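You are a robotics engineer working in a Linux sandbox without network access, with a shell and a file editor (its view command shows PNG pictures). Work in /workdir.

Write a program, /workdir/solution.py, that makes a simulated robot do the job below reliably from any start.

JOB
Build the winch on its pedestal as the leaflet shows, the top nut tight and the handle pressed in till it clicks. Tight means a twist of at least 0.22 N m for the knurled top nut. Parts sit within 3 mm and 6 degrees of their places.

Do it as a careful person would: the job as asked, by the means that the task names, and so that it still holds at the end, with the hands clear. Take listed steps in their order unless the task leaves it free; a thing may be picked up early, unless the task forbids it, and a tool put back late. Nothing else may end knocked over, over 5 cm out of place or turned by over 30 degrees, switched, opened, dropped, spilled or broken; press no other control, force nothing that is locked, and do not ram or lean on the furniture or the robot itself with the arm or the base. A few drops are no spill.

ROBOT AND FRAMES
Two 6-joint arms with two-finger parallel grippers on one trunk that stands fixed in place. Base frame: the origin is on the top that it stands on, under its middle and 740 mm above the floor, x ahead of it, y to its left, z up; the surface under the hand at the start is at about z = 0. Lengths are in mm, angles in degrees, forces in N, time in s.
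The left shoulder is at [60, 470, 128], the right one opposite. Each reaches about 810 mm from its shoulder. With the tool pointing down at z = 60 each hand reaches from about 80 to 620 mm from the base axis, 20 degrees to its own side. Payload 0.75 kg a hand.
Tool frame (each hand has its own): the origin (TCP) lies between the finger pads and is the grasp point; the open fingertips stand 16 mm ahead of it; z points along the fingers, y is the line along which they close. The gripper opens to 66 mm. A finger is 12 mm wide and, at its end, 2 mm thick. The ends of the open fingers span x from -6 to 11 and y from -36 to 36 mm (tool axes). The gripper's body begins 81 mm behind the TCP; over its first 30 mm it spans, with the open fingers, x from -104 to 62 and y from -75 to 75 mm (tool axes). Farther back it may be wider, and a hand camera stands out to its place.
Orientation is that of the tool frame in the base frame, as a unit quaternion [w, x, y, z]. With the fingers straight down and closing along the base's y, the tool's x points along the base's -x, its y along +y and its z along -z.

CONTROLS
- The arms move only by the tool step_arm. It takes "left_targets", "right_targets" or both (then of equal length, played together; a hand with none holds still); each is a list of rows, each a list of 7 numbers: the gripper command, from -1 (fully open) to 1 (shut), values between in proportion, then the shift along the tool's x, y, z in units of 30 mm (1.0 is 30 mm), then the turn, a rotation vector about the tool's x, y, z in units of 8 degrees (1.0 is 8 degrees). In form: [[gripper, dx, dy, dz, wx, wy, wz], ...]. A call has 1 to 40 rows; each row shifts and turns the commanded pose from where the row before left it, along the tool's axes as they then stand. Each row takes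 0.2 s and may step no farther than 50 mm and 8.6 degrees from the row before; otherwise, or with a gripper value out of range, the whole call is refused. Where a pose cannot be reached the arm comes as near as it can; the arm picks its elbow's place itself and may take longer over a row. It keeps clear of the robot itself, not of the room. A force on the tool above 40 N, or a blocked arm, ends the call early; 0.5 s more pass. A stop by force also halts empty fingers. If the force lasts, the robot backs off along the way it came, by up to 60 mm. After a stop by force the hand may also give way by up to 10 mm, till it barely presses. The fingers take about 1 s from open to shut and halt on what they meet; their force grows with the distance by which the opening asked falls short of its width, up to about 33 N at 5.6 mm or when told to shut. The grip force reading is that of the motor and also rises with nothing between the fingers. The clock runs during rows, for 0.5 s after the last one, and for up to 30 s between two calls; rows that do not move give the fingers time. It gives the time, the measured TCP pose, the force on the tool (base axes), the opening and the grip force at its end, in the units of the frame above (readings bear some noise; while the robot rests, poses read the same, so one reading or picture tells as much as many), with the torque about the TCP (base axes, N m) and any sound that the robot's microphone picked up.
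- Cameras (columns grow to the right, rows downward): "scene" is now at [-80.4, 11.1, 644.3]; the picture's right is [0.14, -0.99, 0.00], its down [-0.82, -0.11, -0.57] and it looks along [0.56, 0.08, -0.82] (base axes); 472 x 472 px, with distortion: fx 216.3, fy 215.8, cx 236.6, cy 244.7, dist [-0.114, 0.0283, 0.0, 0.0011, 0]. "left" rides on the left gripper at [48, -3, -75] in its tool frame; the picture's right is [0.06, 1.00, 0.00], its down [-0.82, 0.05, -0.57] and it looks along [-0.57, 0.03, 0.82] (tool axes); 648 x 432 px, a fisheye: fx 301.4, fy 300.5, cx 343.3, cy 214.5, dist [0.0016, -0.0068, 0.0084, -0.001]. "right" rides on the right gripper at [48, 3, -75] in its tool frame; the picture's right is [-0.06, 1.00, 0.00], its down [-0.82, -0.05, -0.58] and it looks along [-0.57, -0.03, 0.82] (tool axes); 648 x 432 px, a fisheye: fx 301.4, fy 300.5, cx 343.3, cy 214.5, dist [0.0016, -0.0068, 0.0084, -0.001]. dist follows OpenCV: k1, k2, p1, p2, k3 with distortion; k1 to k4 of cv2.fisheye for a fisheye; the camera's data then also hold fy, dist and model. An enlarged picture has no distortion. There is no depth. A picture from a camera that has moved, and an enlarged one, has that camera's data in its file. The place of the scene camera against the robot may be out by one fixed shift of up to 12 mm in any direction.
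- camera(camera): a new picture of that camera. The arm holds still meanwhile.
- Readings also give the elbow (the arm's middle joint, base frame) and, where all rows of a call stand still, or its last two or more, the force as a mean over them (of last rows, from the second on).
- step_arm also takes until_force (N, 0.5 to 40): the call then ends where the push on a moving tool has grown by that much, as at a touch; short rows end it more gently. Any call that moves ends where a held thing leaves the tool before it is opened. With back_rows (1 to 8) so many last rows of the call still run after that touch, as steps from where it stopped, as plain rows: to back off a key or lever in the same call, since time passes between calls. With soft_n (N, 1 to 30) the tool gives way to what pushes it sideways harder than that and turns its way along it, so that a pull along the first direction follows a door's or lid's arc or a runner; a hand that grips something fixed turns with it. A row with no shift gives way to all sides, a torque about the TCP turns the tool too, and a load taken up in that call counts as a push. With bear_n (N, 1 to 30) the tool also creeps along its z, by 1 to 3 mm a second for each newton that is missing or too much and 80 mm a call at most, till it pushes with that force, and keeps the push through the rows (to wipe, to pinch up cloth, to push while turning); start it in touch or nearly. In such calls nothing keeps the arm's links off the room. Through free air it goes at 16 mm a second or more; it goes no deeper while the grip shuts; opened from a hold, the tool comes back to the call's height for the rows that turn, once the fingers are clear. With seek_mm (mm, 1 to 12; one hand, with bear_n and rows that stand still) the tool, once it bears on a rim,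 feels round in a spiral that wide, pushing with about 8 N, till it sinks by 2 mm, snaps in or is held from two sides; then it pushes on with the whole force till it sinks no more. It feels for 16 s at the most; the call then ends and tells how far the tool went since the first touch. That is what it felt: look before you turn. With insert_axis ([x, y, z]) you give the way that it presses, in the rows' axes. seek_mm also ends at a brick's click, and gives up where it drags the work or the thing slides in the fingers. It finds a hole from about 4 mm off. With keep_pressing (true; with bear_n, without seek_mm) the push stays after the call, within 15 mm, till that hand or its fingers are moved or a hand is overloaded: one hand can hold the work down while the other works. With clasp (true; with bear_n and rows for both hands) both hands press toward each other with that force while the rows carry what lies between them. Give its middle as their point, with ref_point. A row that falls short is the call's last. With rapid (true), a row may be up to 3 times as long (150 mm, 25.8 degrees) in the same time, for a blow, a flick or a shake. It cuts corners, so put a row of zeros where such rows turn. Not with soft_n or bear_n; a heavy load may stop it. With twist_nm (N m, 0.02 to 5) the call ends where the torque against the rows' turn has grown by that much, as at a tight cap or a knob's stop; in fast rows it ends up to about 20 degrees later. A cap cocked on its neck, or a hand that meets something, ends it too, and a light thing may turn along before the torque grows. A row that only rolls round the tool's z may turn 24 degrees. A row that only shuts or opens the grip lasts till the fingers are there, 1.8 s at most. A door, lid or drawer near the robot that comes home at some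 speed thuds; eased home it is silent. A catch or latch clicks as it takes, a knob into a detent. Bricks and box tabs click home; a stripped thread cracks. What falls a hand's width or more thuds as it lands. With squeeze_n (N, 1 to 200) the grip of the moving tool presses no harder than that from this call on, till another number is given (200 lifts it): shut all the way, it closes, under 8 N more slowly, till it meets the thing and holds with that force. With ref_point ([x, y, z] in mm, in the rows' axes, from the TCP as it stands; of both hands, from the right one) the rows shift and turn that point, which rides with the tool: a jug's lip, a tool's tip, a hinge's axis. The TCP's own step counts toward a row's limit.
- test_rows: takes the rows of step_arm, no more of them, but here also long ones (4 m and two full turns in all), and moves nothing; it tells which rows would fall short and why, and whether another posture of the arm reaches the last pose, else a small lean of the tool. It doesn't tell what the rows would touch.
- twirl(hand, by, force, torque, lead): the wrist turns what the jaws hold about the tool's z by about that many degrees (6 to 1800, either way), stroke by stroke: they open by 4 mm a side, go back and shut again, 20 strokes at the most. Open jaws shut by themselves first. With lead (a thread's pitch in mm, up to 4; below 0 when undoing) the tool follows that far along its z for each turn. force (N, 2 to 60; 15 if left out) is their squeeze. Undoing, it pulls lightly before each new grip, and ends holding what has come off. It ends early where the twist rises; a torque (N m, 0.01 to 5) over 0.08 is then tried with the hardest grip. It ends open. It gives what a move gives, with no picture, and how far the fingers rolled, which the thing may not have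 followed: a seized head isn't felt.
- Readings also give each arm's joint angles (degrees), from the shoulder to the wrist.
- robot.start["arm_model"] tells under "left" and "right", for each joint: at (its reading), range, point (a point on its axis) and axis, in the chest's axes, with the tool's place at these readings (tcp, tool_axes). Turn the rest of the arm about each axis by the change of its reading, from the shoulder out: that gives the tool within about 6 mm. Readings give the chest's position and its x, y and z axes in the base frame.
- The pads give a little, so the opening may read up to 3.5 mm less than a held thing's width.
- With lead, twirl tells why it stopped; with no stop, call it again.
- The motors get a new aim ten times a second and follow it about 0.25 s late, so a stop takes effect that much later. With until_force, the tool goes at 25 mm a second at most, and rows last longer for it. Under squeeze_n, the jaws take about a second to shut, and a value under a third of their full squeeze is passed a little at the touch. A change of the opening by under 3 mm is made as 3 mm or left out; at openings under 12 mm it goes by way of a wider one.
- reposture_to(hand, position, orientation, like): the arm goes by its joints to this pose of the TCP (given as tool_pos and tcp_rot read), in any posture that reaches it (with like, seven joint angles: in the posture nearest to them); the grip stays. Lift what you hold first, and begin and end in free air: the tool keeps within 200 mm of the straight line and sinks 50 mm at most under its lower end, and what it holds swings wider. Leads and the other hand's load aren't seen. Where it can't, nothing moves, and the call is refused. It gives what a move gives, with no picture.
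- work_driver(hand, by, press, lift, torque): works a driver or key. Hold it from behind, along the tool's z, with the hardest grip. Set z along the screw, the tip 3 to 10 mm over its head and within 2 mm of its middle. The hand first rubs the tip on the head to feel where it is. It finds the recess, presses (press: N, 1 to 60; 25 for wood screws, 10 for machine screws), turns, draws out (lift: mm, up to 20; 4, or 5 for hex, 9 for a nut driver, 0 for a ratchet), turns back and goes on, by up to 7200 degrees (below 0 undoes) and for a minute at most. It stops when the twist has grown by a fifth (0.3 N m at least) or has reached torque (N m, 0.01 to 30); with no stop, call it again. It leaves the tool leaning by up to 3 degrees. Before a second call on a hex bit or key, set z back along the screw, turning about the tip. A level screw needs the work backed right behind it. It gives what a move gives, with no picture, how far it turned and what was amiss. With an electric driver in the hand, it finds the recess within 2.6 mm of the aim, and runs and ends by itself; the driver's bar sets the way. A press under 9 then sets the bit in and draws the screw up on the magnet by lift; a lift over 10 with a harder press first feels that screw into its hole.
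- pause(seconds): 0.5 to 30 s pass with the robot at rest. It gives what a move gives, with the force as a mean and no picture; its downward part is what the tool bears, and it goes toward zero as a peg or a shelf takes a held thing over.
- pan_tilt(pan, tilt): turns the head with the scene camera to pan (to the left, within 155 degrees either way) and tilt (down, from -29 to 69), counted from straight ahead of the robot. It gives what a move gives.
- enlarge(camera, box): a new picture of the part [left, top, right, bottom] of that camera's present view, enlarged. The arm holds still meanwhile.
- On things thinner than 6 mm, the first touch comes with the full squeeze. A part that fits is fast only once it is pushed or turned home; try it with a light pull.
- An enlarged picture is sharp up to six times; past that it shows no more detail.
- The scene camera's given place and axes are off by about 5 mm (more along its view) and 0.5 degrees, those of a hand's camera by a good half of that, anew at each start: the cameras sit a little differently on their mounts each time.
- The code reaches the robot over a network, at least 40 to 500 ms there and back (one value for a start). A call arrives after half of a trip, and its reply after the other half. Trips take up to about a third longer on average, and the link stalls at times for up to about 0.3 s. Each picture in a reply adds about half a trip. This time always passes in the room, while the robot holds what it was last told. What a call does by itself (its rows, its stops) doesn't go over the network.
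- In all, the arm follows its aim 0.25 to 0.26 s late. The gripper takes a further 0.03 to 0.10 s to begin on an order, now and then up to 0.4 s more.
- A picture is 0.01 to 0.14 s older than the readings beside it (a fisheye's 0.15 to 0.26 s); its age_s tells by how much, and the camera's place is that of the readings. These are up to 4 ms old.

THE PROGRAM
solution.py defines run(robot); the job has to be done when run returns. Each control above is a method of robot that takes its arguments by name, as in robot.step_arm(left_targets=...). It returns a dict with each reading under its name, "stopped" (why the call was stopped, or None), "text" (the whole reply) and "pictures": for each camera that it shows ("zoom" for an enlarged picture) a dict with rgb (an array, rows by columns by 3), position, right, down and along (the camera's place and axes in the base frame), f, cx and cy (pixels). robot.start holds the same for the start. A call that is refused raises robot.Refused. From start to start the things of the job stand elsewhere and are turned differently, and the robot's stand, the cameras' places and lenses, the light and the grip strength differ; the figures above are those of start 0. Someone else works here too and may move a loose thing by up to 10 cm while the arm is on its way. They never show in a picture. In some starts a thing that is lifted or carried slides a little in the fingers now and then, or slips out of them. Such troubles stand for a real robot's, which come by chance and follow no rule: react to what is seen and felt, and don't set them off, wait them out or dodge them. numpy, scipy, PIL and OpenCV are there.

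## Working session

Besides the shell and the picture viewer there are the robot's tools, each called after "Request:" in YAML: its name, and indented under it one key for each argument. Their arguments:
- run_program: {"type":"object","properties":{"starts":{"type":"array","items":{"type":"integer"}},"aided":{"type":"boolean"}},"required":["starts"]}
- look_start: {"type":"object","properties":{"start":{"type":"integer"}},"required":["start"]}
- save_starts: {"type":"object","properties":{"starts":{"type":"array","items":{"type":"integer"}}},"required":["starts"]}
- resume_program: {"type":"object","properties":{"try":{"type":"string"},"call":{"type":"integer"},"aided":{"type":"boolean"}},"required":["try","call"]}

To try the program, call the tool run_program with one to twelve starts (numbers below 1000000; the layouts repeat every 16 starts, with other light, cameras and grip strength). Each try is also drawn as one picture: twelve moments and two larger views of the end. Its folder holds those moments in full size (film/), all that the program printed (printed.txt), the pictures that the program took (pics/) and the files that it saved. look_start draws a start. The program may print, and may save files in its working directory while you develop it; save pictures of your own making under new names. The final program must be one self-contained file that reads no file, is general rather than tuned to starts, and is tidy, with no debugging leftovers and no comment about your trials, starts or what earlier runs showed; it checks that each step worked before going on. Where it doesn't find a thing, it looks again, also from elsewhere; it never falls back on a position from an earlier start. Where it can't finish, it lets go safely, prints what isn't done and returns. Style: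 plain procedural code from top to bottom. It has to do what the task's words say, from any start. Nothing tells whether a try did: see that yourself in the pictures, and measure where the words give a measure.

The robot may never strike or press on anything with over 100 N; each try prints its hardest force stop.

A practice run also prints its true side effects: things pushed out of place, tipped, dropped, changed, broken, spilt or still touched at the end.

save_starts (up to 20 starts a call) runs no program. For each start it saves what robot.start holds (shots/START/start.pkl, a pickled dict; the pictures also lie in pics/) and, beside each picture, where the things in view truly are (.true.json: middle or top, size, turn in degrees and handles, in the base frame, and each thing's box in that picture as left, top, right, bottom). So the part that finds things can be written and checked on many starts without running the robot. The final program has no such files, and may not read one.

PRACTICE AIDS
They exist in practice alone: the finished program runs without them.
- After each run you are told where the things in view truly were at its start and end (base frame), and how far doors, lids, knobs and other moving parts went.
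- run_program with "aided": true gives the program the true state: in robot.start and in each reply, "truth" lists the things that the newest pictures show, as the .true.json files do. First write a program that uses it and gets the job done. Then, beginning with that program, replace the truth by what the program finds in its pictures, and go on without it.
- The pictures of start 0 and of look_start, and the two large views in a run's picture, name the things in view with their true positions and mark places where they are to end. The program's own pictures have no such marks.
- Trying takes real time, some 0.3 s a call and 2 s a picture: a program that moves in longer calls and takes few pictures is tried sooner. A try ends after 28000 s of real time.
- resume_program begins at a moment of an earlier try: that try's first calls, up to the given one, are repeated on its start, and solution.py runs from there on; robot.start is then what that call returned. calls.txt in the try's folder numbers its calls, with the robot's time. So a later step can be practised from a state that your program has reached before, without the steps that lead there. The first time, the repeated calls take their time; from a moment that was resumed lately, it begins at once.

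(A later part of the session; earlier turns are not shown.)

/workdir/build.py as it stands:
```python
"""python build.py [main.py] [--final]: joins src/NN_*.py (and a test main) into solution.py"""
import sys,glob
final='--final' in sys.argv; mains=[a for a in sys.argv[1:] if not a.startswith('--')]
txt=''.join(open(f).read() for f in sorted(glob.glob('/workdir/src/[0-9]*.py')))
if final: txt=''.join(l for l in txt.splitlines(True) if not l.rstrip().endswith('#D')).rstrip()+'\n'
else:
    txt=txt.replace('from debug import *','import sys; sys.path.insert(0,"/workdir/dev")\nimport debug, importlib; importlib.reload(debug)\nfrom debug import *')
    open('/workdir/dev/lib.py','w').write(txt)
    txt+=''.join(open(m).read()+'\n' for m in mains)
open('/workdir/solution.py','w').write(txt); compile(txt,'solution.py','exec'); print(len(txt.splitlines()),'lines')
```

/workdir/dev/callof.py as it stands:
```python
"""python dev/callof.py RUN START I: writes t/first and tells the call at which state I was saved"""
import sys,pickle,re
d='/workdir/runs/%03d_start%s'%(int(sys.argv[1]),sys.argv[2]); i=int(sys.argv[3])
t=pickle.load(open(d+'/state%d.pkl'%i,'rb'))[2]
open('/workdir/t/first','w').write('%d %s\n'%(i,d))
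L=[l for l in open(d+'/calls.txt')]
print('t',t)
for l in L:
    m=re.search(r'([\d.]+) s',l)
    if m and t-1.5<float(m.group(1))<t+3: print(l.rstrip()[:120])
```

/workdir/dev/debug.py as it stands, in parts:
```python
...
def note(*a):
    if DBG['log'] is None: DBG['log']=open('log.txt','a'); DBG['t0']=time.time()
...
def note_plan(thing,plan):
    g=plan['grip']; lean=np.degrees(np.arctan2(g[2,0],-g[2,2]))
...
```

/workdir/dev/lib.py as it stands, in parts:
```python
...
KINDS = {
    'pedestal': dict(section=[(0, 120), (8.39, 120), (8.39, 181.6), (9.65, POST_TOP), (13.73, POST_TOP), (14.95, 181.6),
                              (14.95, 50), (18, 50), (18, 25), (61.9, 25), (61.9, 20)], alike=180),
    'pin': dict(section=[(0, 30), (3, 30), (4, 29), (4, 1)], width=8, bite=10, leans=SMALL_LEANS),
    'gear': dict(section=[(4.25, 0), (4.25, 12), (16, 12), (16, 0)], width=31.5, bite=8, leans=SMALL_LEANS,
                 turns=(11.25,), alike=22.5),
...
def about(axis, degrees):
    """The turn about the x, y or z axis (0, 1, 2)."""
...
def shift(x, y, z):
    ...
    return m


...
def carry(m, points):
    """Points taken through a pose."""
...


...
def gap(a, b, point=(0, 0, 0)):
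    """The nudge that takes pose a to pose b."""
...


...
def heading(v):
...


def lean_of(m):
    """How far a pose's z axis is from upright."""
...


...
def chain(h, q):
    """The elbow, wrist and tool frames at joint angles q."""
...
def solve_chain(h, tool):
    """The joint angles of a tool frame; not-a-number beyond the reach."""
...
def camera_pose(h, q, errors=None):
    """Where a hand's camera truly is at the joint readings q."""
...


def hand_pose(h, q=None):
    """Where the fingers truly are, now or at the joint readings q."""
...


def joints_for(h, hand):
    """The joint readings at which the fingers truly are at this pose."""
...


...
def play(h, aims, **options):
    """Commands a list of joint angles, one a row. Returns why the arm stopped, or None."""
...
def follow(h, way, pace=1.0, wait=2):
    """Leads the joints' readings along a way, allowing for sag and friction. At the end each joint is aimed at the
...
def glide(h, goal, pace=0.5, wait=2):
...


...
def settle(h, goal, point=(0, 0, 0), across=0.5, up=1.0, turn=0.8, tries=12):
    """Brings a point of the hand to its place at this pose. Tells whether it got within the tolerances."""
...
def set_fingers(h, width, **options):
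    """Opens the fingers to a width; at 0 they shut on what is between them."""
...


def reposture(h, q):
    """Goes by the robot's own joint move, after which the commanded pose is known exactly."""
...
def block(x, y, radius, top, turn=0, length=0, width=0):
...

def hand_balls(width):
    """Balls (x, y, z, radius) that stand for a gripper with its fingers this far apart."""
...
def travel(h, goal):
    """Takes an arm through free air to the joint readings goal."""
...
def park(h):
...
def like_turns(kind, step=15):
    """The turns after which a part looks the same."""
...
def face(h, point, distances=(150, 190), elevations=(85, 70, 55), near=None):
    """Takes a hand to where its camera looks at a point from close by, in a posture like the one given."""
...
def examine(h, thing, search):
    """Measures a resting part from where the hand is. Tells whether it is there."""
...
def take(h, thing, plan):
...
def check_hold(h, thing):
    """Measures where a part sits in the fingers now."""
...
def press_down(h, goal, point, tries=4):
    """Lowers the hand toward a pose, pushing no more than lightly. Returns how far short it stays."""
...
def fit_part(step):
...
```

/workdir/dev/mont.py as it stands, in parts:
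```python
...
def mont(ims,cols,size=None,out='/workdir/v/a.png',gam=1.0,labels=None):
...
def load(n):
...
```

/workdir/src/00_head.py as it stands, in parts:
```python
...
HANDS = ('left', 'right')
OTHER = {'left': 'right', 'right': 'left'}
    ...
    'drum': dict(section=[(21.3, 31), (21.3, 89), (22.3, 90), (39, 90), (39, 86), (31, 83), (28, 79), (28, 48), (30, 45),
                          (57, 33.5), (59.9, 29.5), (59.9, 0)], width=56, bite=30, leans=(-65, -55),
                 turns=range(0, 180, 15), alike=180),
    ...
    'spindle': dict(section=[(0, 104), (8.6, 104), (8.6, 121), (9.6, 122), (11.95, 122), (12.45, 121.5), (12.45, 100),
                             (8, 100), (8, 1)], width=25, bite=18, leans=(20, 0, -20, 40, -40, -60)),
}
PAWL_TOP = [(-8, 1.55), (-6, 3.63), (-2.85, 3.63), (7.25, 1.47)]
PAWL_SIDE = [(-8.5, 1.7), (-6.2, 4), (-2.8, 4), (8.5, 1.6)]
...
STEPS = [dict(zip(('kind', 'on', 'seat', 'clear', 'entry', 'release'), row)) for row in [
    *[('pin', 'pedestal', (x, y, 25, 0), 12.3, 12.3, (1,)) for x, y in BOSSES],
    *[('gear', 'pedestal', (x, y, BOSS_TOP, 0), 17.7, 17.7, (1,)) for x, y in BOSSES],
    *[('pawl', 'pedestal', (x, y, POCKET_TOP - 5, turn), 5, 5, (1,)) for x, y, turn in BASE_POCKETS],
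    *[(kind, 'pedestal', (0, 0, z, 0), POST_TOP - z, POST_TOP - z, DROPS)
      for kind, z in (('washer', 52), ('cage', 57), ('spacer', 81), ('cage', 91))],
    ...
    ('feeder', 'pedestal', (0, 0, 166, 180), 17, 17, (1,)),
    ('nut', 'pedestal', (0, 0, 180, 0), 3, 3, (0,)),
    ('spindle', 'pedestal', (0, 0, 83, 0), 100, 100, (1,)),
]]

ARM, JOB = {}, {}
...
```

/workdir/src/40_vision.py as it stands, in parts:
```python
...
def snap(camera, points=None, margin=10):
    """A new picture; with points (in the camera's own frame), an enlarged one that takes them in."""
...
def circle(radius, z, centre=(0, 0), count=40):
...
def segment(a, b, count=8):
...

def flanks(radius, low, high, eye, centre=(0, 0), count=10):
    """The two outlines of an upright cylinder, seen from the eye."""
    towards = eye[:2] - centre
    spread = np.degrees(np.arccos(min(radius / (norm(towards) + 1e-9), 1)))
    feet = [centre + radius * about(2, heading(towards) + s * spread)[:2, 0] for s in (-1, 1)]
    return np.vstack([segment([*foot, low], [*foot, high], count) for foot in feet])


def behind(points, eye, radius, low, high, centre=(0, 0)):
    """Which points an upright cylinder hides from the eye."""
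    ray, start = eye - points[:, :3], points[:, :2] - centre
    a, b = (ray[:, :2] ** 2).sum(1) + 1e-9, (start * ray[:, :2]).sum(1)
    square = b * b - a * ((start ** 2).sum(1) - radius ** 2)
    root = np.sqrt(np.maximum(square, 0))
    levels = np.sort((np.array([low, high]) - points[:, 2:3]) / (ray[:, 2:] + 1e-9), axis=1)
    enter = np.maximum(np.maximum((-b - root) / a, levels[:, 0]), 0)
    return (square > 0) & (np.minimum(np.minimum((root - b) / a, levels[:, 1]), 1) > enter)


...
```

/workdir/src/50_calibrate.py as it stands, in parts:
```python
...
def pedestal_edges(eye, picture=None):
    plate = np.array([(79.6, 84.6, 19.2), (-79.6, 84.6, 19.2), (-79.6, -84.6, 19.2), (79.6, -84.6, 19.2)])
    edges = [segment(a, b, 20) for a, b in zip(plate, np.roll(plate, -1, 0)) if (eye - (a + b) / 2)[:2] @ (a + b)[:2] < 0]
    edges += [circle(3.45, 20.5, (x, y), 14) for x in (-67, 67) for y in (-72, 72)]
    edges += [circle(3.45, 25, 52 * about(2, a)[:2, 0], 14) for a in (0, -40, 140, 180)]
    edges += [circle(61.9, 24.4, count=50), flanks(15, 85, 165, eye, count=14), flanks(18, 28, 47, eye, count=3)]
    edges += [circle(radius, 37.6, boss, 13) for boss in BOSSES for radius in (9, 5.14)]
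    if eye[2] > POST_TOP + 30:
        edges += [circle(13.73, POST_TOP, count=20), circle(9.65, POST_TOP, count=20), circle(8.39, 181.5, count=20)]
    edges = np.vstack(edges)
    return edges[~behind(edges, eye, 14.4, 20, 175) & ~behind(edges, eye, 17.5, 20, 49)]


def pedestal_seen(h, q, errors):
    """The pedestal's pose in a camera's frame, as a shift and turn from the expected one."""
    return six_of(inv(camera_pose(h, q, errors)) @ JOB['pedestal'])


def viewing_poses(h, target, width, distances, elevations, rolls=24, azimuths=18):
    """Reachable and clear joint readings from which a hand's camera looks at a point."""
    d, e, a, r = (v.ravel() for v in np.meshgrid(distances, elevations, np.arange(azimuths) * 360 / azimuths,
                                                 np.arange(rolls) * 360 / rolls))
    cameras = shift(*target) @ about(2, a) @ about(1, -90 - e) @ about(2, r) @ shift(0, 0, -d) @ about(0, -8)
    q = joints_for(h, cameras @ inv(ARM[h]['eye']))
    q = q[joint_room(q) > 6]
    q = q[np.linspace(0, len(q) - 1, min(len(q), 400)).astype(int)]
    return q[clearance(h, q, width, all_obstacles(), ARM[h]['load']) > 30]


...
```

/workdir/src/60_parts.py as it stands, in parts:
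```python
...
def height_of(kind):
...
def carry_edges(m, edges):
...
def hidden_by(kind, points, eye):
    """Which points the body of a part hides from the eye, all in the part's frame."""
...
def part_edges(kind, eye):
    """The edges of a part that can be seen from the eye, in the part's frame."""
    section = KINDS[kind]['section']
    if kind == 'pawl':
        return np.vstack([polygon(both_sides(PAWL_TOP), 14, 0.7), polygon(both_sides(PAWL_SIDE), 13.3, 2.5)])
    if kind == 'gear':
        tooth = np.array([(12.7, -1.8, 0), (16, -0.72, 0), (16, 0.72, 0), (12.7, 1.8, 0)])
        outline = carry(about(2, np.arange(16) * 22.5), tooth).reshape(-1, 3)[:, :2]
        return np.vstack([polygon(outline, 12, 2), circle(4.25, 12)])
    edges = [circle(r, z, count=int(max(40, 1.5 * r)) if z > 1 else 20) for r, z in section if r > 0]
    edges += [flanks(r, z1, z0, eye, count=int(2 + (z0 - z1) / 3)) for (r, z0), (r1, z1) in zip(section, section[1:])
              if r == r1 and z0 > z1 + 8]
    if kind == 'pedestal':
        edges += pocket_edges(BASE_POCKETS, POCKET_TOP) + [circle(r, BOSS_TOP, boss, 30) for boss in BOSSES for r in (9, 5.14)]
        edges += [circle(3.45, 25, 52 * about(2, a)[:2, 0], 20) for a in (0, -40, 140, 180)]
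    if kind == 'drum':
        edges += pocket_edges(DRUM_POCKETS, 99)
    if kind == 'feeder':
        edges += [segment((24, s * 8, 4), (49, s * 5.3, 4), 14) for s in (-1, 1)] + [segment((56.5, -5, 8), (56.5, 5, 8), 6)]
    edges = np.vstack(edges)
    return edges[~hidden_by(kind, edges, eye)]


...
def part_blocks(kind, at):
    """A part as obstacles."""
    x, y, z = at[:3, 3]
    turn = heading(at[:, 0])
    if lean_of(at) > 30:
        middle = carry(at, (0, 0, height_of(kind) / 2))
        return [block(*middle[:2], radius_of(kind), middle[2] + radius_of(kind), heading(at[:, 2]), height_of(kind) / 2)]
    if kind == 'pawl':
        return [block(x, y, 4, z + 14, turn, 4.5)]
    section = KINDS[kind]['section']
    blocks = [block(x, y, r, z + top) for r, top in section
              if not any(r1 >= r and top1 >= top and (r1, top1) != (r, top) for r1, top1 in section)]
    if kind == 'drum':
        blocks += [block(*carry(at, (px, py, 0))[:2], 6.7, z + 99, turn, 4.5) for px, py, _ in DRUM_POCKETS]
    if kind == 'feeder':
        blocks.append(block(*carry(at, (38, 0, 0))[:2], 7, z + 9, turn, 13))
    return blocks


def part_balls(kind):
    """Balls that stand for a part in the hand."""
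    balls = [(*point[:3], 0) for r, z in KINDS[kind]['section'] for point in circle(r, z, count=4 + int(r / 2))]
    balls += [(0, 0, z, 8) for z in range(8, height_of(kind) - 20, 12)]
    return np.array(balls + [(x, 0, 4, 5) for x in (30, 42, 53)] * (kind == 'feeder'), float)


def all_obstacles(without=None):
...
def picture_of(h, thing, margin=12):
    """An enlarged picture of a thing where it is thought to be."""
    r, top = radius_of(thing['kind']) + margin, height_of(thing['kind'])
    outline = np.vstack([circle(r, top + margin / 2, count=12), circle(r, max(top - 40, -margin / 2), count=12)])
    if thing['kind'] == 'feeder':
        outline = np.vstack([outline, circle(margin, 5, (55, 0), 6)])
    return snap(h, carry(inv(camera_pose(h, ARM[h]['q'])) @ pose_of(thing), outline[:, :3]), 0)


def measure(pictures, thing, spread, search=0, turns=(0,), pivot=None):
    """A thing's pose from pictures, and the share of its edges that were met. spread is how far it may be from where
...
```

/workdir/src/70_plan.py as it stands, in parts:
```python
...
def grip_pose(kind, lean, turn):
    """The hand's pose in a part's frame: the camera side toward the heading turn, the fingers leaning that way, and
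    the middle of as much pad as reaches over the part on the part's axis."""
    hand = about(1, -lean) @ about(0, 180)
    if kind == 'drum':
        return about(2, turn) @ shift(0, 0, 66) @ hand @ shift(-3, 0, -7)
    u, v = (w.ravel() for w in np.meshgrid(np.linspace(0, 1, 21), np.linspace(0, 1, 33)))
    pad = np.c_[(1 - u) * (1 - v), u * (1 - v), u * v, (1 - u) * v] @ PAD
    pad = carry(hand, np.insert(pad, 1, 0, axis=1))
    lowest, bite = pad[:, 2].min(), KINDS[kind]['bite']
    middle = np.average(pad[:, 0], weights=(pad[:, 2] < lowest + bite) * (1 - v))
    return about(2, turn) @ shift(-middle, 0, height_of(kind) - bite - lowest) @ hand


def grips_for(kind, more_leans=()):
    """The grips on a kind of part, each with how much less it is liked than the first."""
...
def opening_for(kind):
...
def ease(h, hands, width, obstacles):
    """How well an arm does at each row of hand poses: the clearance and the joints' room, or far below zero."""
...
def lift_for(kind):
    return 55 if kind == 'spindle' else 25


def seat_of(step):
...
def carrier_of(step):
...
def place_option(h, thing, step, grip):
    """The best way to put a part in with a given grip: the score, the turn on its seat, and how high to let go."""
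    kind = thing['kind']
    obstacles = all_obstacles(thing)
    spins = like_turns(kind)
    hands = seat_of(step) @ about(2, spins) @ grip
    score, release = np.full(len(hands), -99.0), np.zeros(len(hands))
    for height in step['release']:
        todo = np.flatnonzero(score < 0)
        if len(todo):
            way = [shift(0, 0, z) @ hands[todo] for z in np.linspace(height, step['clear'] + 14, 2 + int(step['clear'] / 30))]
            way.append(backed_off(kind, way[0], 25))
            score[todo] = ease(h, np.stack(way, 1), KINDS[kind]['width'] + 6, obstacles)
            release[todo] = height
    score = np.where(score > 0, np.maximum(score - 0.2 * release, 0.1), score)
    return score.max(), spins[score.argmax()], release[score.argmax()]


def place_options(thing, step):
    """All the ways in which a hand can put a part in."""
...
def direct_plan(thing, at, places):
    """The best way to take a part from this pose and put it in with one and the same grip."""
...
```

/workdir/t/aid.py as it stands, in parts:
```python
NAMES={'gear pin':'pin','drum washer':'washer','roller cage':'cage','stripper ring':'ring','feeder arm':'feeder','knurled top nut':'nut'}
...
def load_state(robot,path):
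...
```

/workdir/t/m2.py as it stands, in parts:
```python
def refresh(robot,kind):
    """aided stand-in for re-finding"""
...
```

View /workdir/v/a.png

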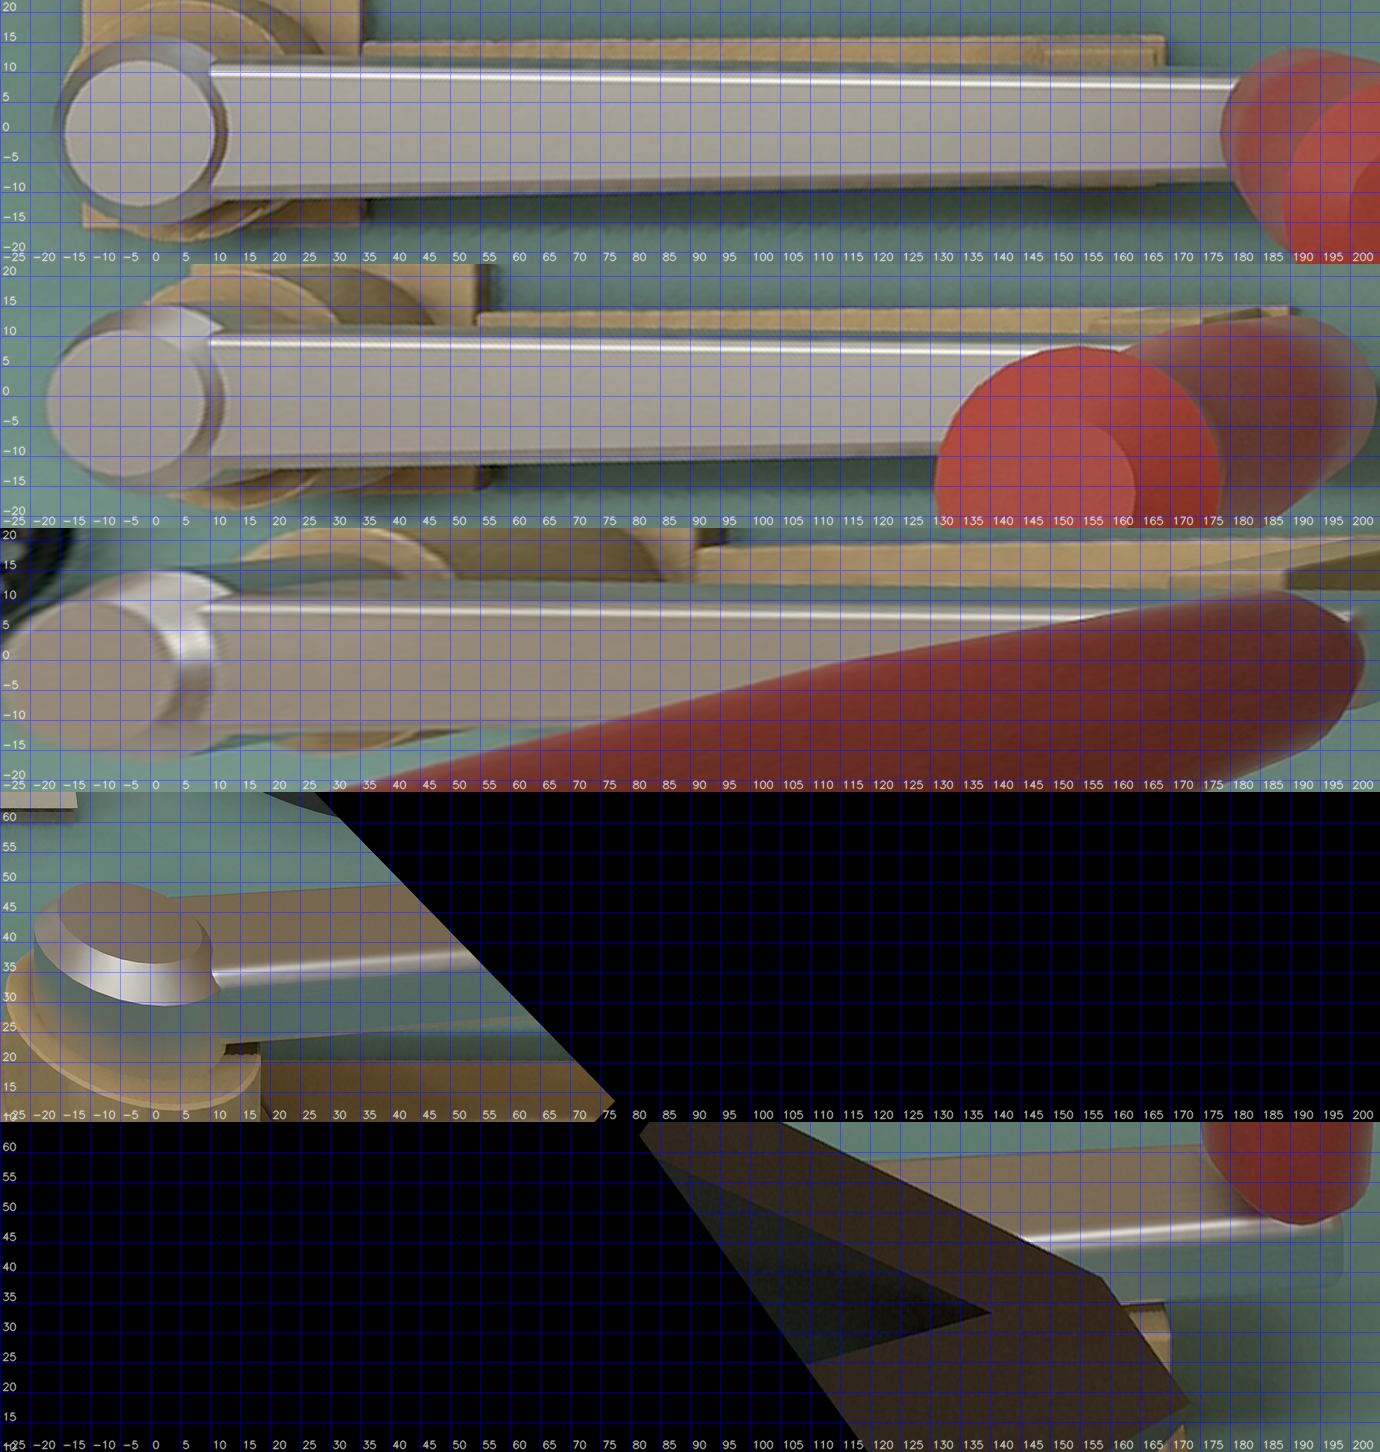

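```bash
cd /workdir && cat > /tmp/d1.py <<'E'
import sys; sys.path.insert(0,'/workdir/dev')
from lib import *
import lib
from matplotlib.path import Path
E
cat > /tmp/d1.py <<'E'
import sys; sys.path.insert(0,'/workdir/dev')
from lib import *
sec=np.array(KINDS['drum']['section']+[(0,0),(0,90)],np.float32); sec[:2,0]=0
def fingers(width):
    P=[]
    for z in np.arange(16,-46,-2.):
        k=(16-z)/61
        for x in (-1.9-22*k,8.1+20*k):
            P+=[(x,width/2+0.1*max(0,-z),z)]
        for x in (-1.9-13*k,8.1+13*k): P+=[(x,width/2+1.5+22*k,z)]
    return np.array(P)
for lean in (-60,-65,-70,-75,-80,-85,-90):
    row=[]
    for z0 in (56,58,60,62,64,66):
        hand=shift(0,0,z0)@about(1,-lean)@about(0,180)@shift(-3,0,-9)
        P=carry(hand,fingers(56)); rz=np.c_[norm(P[:,:2],axis=1),P[:,2]]
        side=(rz[:,1]>78)|(rz[:,1]<49)
        d=min([-cv2.pointPolygonTest(sec,(float(a),float(b)),True) for a,b in rz[side]]+[9])
        B=hand_balls(66); low=(carry(hand,B[:,:3])[:,2]-B[:,3]).min()
        row.append('%4.1f/%3.0f'%(d,low))
    print(lean,row)
E
python /tmp/d1.py
```

```text
-60 ['-2.4/ 47', '-2.4/ 49', '-3.0/ 51', '-2.9/ 53', '-2.9/ 55', '-3.4/ 57']
-65 ['-1.6/ 41', '-2.0/ 43', '-2.5/ 45', '-2.5/ 47', '-3.0/ 49', '-3.0/ 51']
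-70 [' 0.0/ 31', '-0.5/ 33', '-1.5/ 35', '-2.5/ 37', '-2.5/ 39', '-2.7/ 41']
-75 [' 0.0/ 22', ' 1.8/ 24', ' 0.3/ 26', '-1.0/ 28', '-2.2/ 30', '-2.6/ 32']
-80 [' 0.0/ 13', ' 3.8/ 15', ' 2.9/ 17', ' 1.4/ 19', ' 0.0/ 21', '-1.3/ 23']
-85 [' 0.0/  4', ' 1.1/  6', ' 4.8/  8', ' 4.0/ 10', ' 2.3/ 12', ' 0.6/ 14']
-90 ['-0.8/ -4', ' 0.4/ -2', ' 2.3/  0', ' 4.7/  2', ' 4.9/  4', ' 3.1/  6']
```

```bash
cd /workdir && python - <<'E'
import re
s=open('src/00_head.py').read()
s=s.replace("width=56, bite=30, leans=(-65, -55),","width=56, bite=30, leans=(-80,),")
s=s.replace("""(8, 100), (8, 1)], width=25, bite=18, leans=(20, 0, -20, 40, -40, -60)),
""","""(8, 100), (8, 1)], width=25, bite=13, leans=(-20, -40, 0, 20, 40)),
    'handle': dict(section=[(0, 30), (12, 30), (16, 26), (16, 14), (8.3, 14), (8.3, 1)], width=19.5, bite=15,
                   leans=(0, -15, 15, -30, -45), alike=360),
    'knob': dict(section=[(0, 122), (9, 122), (16, 116), (13.3, 106), (15.5, 79), (14, 43)]),
""")
s=s.replace("PAWL_TOP =","""# The handle's bar from the head to the knob (x, half width, underside, top), and where along it its weight lies.
BAR = np.array([(13, 11, 16, 28), (178, 8.5, 29, 41)])
KNOB, BALANCE = 192, 105
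PAWL_TOP =""")
s=s.replace("""    ('nut', 'pedestal', (0, 0, 180, 0), 3, 3, (0,)),
    ('spindle', 'pedestal', (0, 0, 83, 0), 100, 100, (1,)),
""","""    ('nut', 'pedestal', (0, 0, 181, 0), 2, 2, (0,)),
    ('spindle', 'pedestal', (0, 0, 83, 0), 100, 100, (1,)),
    ('handle', 'spindle', (0, 0, 108, -90), 14, 14, (6,)),
""")
open('src/00_head.py','w').write(s)

s=open('src/40_vision.py').read()
a=s.index('def flanks'); b=s.index('def behind')
s=s[:a]+'''def flanks(low, high, eye, count=10):
    """The two outlines, seen from the eye, of an upright cylinder or cone between two circles (radius, height)."""
    (r0, z0), (r1, z1) = low, high
    at_eye = r0 + (r1 - r0) * (eye[2] - z0) / (z1 - z0)
    spread = np.degrees(np.arccos(np.clip(at_eye / (norm(eye[:2]) + 1e-9), -1, 1)))
    ways = [about(2, heading(eye) + s * spread)[:2, 0] for s in (-1, 1)]
    return np.vstack([segment([*r0 * way, z0], [*r1 * way, z1], count) for way in ways])


'''+s[b:]
open('src/40_vision.py','w').write(s)
s=open('src/50_calibrate.py').read()
s=s.replace("flanks(15, 85, 165, eye, count=14), flanks(18, 28, 47, eye, count=3)]","flanks((15, 85), (15, 165), eye, 14), flanks((18, 28), (18, 47), eye, 3)]")
a=s.index('def pedestal_seen'); b=s.index('def viewing_poses'); s=s[:a]+s[b:]
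open('src/50_calibrate.py','w').write(s)

s=open('src/60_parts.py').read()
s=s.replace("""    edges += [flanks(r, z1, z0, eye, count=int(2 + (z0 - z1) / 3)) for (r, z0), (r1, z1) in zip(section, section[1:])
              if r == r1 and z0 > z1 + 8]
""","""    edges += [flanks(low, high, eye, int(2 + (high[1] - low[1]) / 3)) for high, low in zip(section, section[1:])
              if high[1] - low[1] > 8 + 0.5 * abs(high[0] - low[0])]
    if kind == 'knob':
        edges = edges[:2] + edges[4:]
""")
s=s.replace("""    edges = np.vstack(edges)
    return edges[~hidden_by(kind, edges, eye)]
""","""    if kind == 'handle':
        edges.append(carry_edges(shift(KNOB, 0, 0), part_edges('knob', eye - (KNOB, 0, 0))))
        bar = np.vstack([segment(*[(x, side * half, levels[k]) for x, half, *levels in BAR], 40)
                         for side in (-1, 1) for k in (0, 1)])
        facing = (eye - bar[:, :3] - np.outer(eye[0] - bar[:, 0], (0, 0, 0.08)))[:, 1:] * np.repeat(
            [(-1, -1), (-1, 1), (1, -1), (1, 1)], 40, axis=0)
        edges.append(bar[(facing > 0).any(1) & ~hidden_by('knob', bar[:, :3] - (KNOB, 0, 0), eye - (KNOB, 0, 0))])
    edges = np.vstack(edges)
    return edges[~hidden_by(kind, edges, eye)]
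""")
s=s.replace('''    x, y, z = at[:3, 3]
    turn = heading(at[:, 0])
''','''    x, y, z = at[:3, 3]
    turn = heading(at[:, 0])
    if kind == 'handle':
        balls = part_balls(kind)
        return [block(x, y, r, z + r) for (x, y, z), r in zip(carry(at, balls[:, :3]), balls[:, 3])]
''')
s=s.replace('''    """Balls that stand for a part in the hand."""
''','''    """Balls that stand for a part in the hand."""
    if kind == 'handle':
        bar = [(x, 0, 21 + 0.08 * x, 10) for x in range(20, KNOB, 12)]
        return np.array([(0, 0, 8, 8), (0, 0, 17, 15)] + bar + [(KNOB, 0, z, 15) for z in range(47, 110, 12)], float)
''')
s=s.replace("""    outline = np.vstack([circle(r, top + margin / 2, count=12), circle(r, max(top - 40, -margin / 2), count=12)])
""","""    outline = np.vstack([circle(r, z, count=12) for z in (top + margin / 2, -margin / 2)])
    if thing['kind'] == 'handle':
        outline = np.vstack([outline] + [circle(r, z, (KNOB, 0), 6) for z in (30, 125)])
""")
open('src/60_parts.py','w').write(s)

s=open('src/70_plan.py').read()
s=s.replace("shift(0, 0, 66) @ hand @ shift(-3, 0, -7)","shift(0, 0, 59) @ hand @ shift(-3, 0, -7)")
s=s.replace("""    return about(2, turn) @ shift(-middle, 0, height_of(kind) - bite - lowest) @ hand
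""","""    top = shift(BALANCE, 0, 27 + 0.08 * BALANCE) if kind == 'handle' else shift(0, 0, height_of(kind))
    return top @ about(2, turn) @ shift(-middle, 0, -bite - lowest) @ hand
""")
s=s.replace("return 55 if kind == 'spindle' else 25","return {'spindle': 55, 'handle': 35}.get(kind, 25)")
open('src/70_plan.py','w').write(s)
E
cat > t/m6.py <<'E'
def all_truth(robot,h,names):
    for t in robot.camera(camera=h)['truth']:
        if NAMES.get(t['name'],t['name']) in names: note('TRUTH',t['name'],np.array(t['centre'])-JOB['pedestal'][:3,3],t['yaw'],t['tilt'],t['foot_top_z'])
def moment(h):
    r=ARM[h]['reply']; F=np.array(r[h+'_force']); M=np.array(r[h+'_moment']); p=(hand_pose(h)[:3,3]-JOB['pedestal'][:3,3])/1000
    return F,M,(M+np.cross(p,F))[2]
def stroke_plan(thing):
    best=None; kind=thing['kind']; spins=np.arange(0,720,10)
    for h in HANDS:
        for grip,dislike in grips_for(kind):
            hands=thing['pose']@about(2,spins)@grip
            ok=ease(h,hands[:,None],opening_for(kind),all_obstacles(thing))>0
            q=joints_for(h,hands); ok[1:]&=abs(np.diff(q,axis=0)).max(1)<25
            run=0
            for k in range(72):
                run=run+1 if ok[k] else 0
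                sc=min(run,19)-dislike*3
                if best is None or sc>best[0]: best=(sc,h,grip,spins[k],10*(min(run,19)-1))
    return best[1:]
def run(robot):
    first=int(open('/workdir/t/first').read().split()[0])
    load_state(robot,open('/workdir/t/first').read().split()[1]+'/state%d.pkl'%first)
    JOB['fixtures']=[b for b in JOB['fixtures'] if b[3]!=100]
    JOB['things'].append(dict(kind='handle',pose=shift(460,140,8)@about(2,90),state='loose'))
    for i,step in list(enumerate(STEPS))[first:18]:
        note('STEP',i,step['kind'])
        for attempt in range(4):
            try: h,thing=fit_part(step); break
            except Trouble as e:
                note('TROUBLE',e)
                for h in HANDS: ARM[h]['load']=None
                refresh(robot,step['kind'])
        examine(h,thing,4)
    nut=thing; nut['pose']=seat_of(step)
    h,grip,spin,span=stroke_plan(nut); note('STROKES',h,lean_of(-grip),spin,span)
    park(OTHER[h]); ARM[h]['grip']=1-60/33
    def hand(s): return nut['pose']@about(2,s)@grip
    travel(h,joints_for(h,shift(0,0,25)@hand(spin))); examine(h,nut,4)
    glide(h,shift(0,0,2)@hand(spin)); tight=0
    for k in range(14):
        settle(h,hand(spin),(3,0,14),0.7,0.8,0.8,6); set_fingers(h,0); note('grip',ARM[h]['width'],*moment(h))
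        start=hand_pose(h); axis=nut['pose']
        for a in range(0,span,30):
            angles=np.arange(a+5,min(a+30,span)+1,5)
            way=joints_for(h,shift(0,0,-angles/180)@axis@about(2,-angles)@inv(axis)@start)
            stopped=follow(h,way,0.5,2,twist_nm=[0.3,0.5,0.8,1.2][tight])
            d=gap(start,hand_pose(h),carry(inv(start)@axis,(0,0,8))); note('  turned',a,d,*moment(h),stopped)
            if stopped: break
        set_fingers(h,60); examine(h,nut,3); all_truth(robot,h,['nut','feeder','flat jaw','drum'])
        if ARM[h]['adrift']: reposture(h,ARM[h]['aim'])
        now=spin+d[5]
        follow(h,joints_for(h,hand(np.linspace(now,spin,12))),1.0)
        if stopped: tight+=1
        if tight==3: break
    glide(h,shift(0,0,30)@hand_pose(h))
    h,thing=fit_part(STEPS[18]); all_truth(robot,h,['spindle','nut']); examine(h,thing,4); thing['pose']=shift(*thing['pose'][:3,3])
    step=STEPS[19]; thing=JOB['things'][-1]
    plan=direct_plan(thing,thing['pose'],place_options(thing,step)); note_plan(thing,plan); h=plan['hand']
    take(h,thing,plan); arm=ARM[h]; all_truth(robot,h,['lock-in handle'])
    seat=seat_of(step)
    def hand_at(z): return shift(0,0,z)@seat@inv(arm['holds'])
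    travel(h,joints_for(h,hand_at(28))); check_hold(h,thing); examine(h,carrier_of(step),4); seat=shift(*carrier_of(step)['pose'][:3,3])@shift(0,0,108)@about(2,-90)
    point=arm['holds'][:3,3]
    glide(h,hand_at(17),0.3); settle(h,hand_at(16),point,0.4,1,0.5); check_hold(h,thing); all_truth(robot,h,['lock-in handle'])
    note('short',press_down(h,hand_at(0),point,10)); check_hold(h,thing); all_truth(robot,h,['lock-in handle'])
    g=OTHER[h]; face(g,carry(seat,(0,0,15)),(170,220),(20,30,40)); snap(g,carry(inv(camera_pose(g,ARM[g]['q'])),carry(seat,[(-30,-30,-20),(30,30,40),(30,-30,-20),(-30,30,40)])))
    set_fingers(h,30); all_truth(robot,g,['lock-in handle']); snap(g,carry(inv(camera_pose(g,ARM[g]['q'])),carry(seat,[(-30,-30,-20),(30,30,40),(30,-30,-20),(-30,30,40)])))
    thing.update(state='built',pose=shift(0,0,4)@seat); arm['load']=None
    glide(h,shift(0,0,40)@hand_pose(h)); all_truth(robot,h,['lock-in handle']); park(g)
    set_fingers(h,0)
    hands=seat@shift(0,0,30)@about(2,np.arange(0,360,15))@about(0,180)@shift(-3,0,-16)
    sc=ease(h,np.stack([shift(0,0,z)@hands for z in (15,40)],1),0,all_obstacles()); goal=hands[sc.argmax()]; note(sc.max())
    travel(h,joints_for(h,shift(0,0,25)@goal)); settle(h,shift(0,0,15)@goal,(3,0,16),1,2,1)
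    base=arm['aim']; T=chain(h,base)[2]
    for z in range(3,50,3):
        st=play(h,[solve_chain(h,shift(0,0,-z)@T)]*3); F=arm['reply'][h+'_force']; note('push',z,gap(goal,hand_pose(h),(3,0,16)),F,st)
        if st or F[2]>33 or 'click' in arm['reply']['text']: break
    all_truth(robot,h,['lock-in handle']); play(h,[base]*3); all_truth(robot,h,['lock-in handle']); park(h)
E
python dev/callof.py 20 2 13 >/dev/null; sed -n '/^def refresh/,/^def run/p' t/m2.py | head -n -1 >> t/aid.py; python build.py t/aid.py t/m6.py
cat > /tmp/r3.py <<'E'
exec(open('/workdir/dev/fake.py').read())
A,J,_=pickle.load(open('/workdir/runs/021_start2/state18.pkl','rb')); JOB.update(J); ARM.update(A)
JOB['fixtures']=[b for b in JOB['fixtures'] if b[3]!=100]
JOB['things'].append(dict(kind='handle',pose=shift(460,140,8)@about(2,90),state='loose'))
nut=[t for t in JOB['things'] if t['kind']=='nut'][0]; print(stroke_plan(nut)); nut['pose']=shift(330,-50,175)
for step in STEPS[18:]:
    thing=[x for x in JOB['things'] if x['kind']==step['kind']][0]
    pl=place_options(thing,step); plan=direct_plan(thing,thing['pose'],pl); print(len(pl),[(p['hand'],round(p['score'])) for p in pl],plan)
    thing.update(pose=seat_of(step),state='built')
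sys.path.insert(0,'/workdir/dev'); from ld import *
th=dict(kind='handle',pose=shift(460,140,8)@about(2,90),state='loose'); JOB['things']=[th]
for n in (74,75,76,66):
    p=pk(17,2,n); p['n']=n; print(measure([p],th,[5,5,3,.01,.01,5],5,(-2,0,2))[1])
mont([cv2.imread('fit/%03d.jpg'%n)[:,:,::-1] for n in (74,75,76,66)],2)
E
python /tmp/r3.py; cat /tmp/fk/log.txt
```

```text
1511 lines
('right', array([[ 1.  ,  0.  ,  0.  , -3.02],
       [ 0.  , -1.  , -0.  ,  0.  ],
       [ 0.  ,  0.  , -1.  , 20.  ],
       [ 0.  ,  0.  ,  0.  ,  1.  ]]), np.int64(180), 180)
6 [('left', 12), ('left', 10), ('right', 13), ('right', 14), ('right', 11), ('right', 11)] {'score': np.float64(30.72149115128217), 'hand': 'right', 'grip': array([[  0.77,   0.  ,  -0.64,   4.64],
       [  0.  ,  -1.  ,  -0.  ,   0.  ],
       [ -0.64,   0.  ,  -0.77, 126.46],
       [  0.  ,   0.  ,   0.  ,   1.  ]]), 'seat_spin': np.int64(270), 'release': np.float64(1.0), 'spin': np.int64(0)}
5 [('right', 16), ('right', 15), ('right', 12), ('right', 14), ('right', 14)] None
0.7361111111111112
0.7479674796747967
0.7521367521367521
0.7446808510638298
[   0    0 p0] measure handle [ 1.72 -0.44  0.73 -0.   -0.    0.2 ] 0.74 360
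[   0    0 p0] measure handle [ 2.66 -0.47  1.06 -0.   -0.    0.26] 0.75 369
[   0    0 p0] measure handle [ 3.11 -2.93  0.48 -0.    0.    0.02] 0.75 351
[   0    0 p0] measure handle [ 0.91 -0.18  0.45 -0.   -0.    0.47] 0.74 141
```

View /workdir/v/a.png

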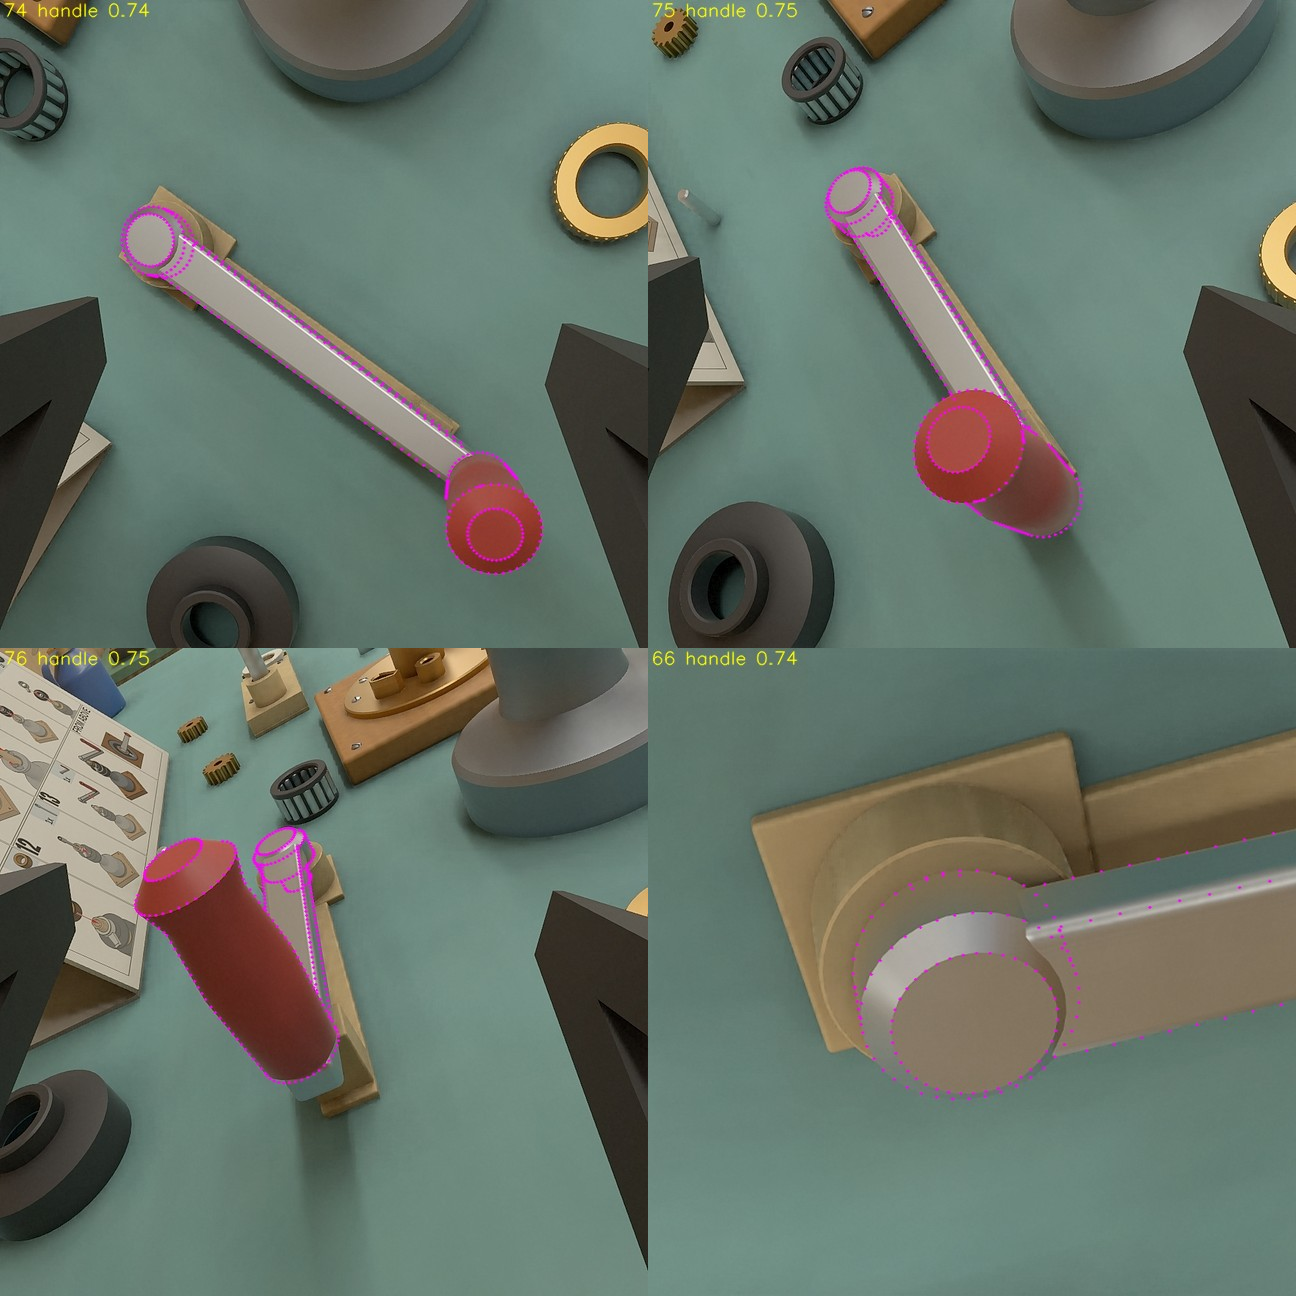

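```bash
cd /workdir && python - <<'E'
s=open('src/70_plan.py').read()
s=s.replace("""    spins = like_turns(kind)
    hands = seat_of(step)""","""    spins = np.arange(-180, 180, 15) if kind == 'handle' else like_turns(kind)
    hands = seat_of(step)""")
s=s.replace("np.maximum(score - 0.2 * release, 0.1), score)","np.maximum(score - 0.2 * release - (kind == 'handle') * abs(spins) / 40, 0.1), score)")
open('src/70_plan.py','w').write(s)
s=open('t/m6.py').read()
s=s.replace("@shift(0,0,108)@about(2,-90)","@shift(0,0,108)@about(2,-90+plan['seat_spin'])").replace("    seat=seat_of(step)\n","    seat=seat_of(step)@about(2,plan['seat_spin'])\n")
open('t/m6.py','w').write(s)
E
python build.py t/aid.py t/m6.py; python /tmp/r3.py | tail -9 | head -5; cat t/first
```

```text
1511 lines
       [  0.  ,   0.  ,   0.  ,   1.  ]]), 'seat_spin': np.int64(270), 'release': np.float64(1.0), 'spin': np.int64(0)}
9 [('left', 9), ('left', 12), ('left', 11), ('left', 11), ('right', 16), ('right', 15), ('right', 12), ('right', 14), ('right', 14)] {'score': np.float64(28.889771878038623), 'hand': 'left', 'grip': array([[  0.97,   0.  ,  -0.26, 104.86],
       [  0.  ,  -1.  ,  -0.  ,   0.  ],
       [ -0.26,   0.  ,  -0.97,  37.95],
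       [  0.  ,   0.  ,   0.  ,   1.  ]]), 'seat_spin': np.int64(-135), 'release': np.float64(6.0), 'spin': np.int64(0)}
13 /workdir/runs/020_start2
```

Request:
resume_program:
  try: "runs/020_start2"
  call: 427
  aided: true

```text
start 2: the program crashed; ended at 1231 s after 173 calls; force stops 0; side effects: st nut is still touched; picture: runs/023_start2/film.png
truly, at the start (base frame, mm): gear pin middle [319.0, -367.0, 15.0], turned 167.0 degrees; gear middle [540.0, -288.0, 6.0], turned -173.0 degrees; gear pin middle [545.0, 47.0, 15.0], turned -89.0 degrees; gear middle [507.0, -121.0, 6.0], turned -17.0 degrees; pawl middle [272.0, -248.0, 7.0], turned 91.0 degrees; pawl middle [344.0, -246.0, 7.0], turned 6.0 degrees; pawl middle [334.0, -152.0, 7.0], turned -161.0 degrees; pawl middle [250.0, -204.0, 7.0], turned -159.0 degrees; drum washer middle [445.0, -354.0, 15.0], turned -90.0 degrees; roller cage middle [441.0, 31.0, 12.0], turned -104.0 degrees; roller cage middle [139.0, -280.0, 12.0], turned -128.0 degrees; spacer middle [267.0, -442.0, 5.0], turned -159.0 degrees; drum middle [299.0, 147.0, 50.0], turned 152.0 degrees; deep jaw middle [610.0, 273.0, 17.0], turned 4.0 degrees; stripper ring middle [88.0, 103.0, 5.0], turned 174.0 degrees; flat jaw middle [146.0, 311.0, 8.0], turned 63.0 degrees
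truly, at the end (base frame, mm): pawl middle [306.0, -58.0, 128.0], turned -70.0 degrees; pawl middle [334.0, -152.0, 7.0], turned -161.0 degrees; roller cage middle [330.0, -50.0, 103.0], turned -162.0 degrees; drum middle [330.0, -49.0, 76.0], turned 109.0 degrees; deep jaw middle [330.0, -49.0, 134.0], turned 50.0 degrees; stripper ring middle [331.0, -49.0, 145.0], turned 120.0 degrees; flat jaw middle [330.0, -50.0, 158.0], turned -70.0 degrees; feeder arm middle [313.0, -49.0, 170.0], turned -90.0 degrees; spindle middle [445.0, -195.0, 65.0], turned -90.0 degrees; knurled top nut middle [330.0, -50.0, 187.0], turned -48.0 degrees; lock-in handle middle [460.0, 236.0, 69.0], turned 90.0 degrees; leaflet middle [665.0, -44.0, 133.0], turned -90.0 degrees
Traceback (most recent call last):
  File "solution.py", line 1478, in run
    stopped=follow(h,way,0.5,2,twist_nm=[0.3,0.5,0.8,1.2][tight])
TypeError: follow() got an unexpected keyword argument 'twist_nm'
```

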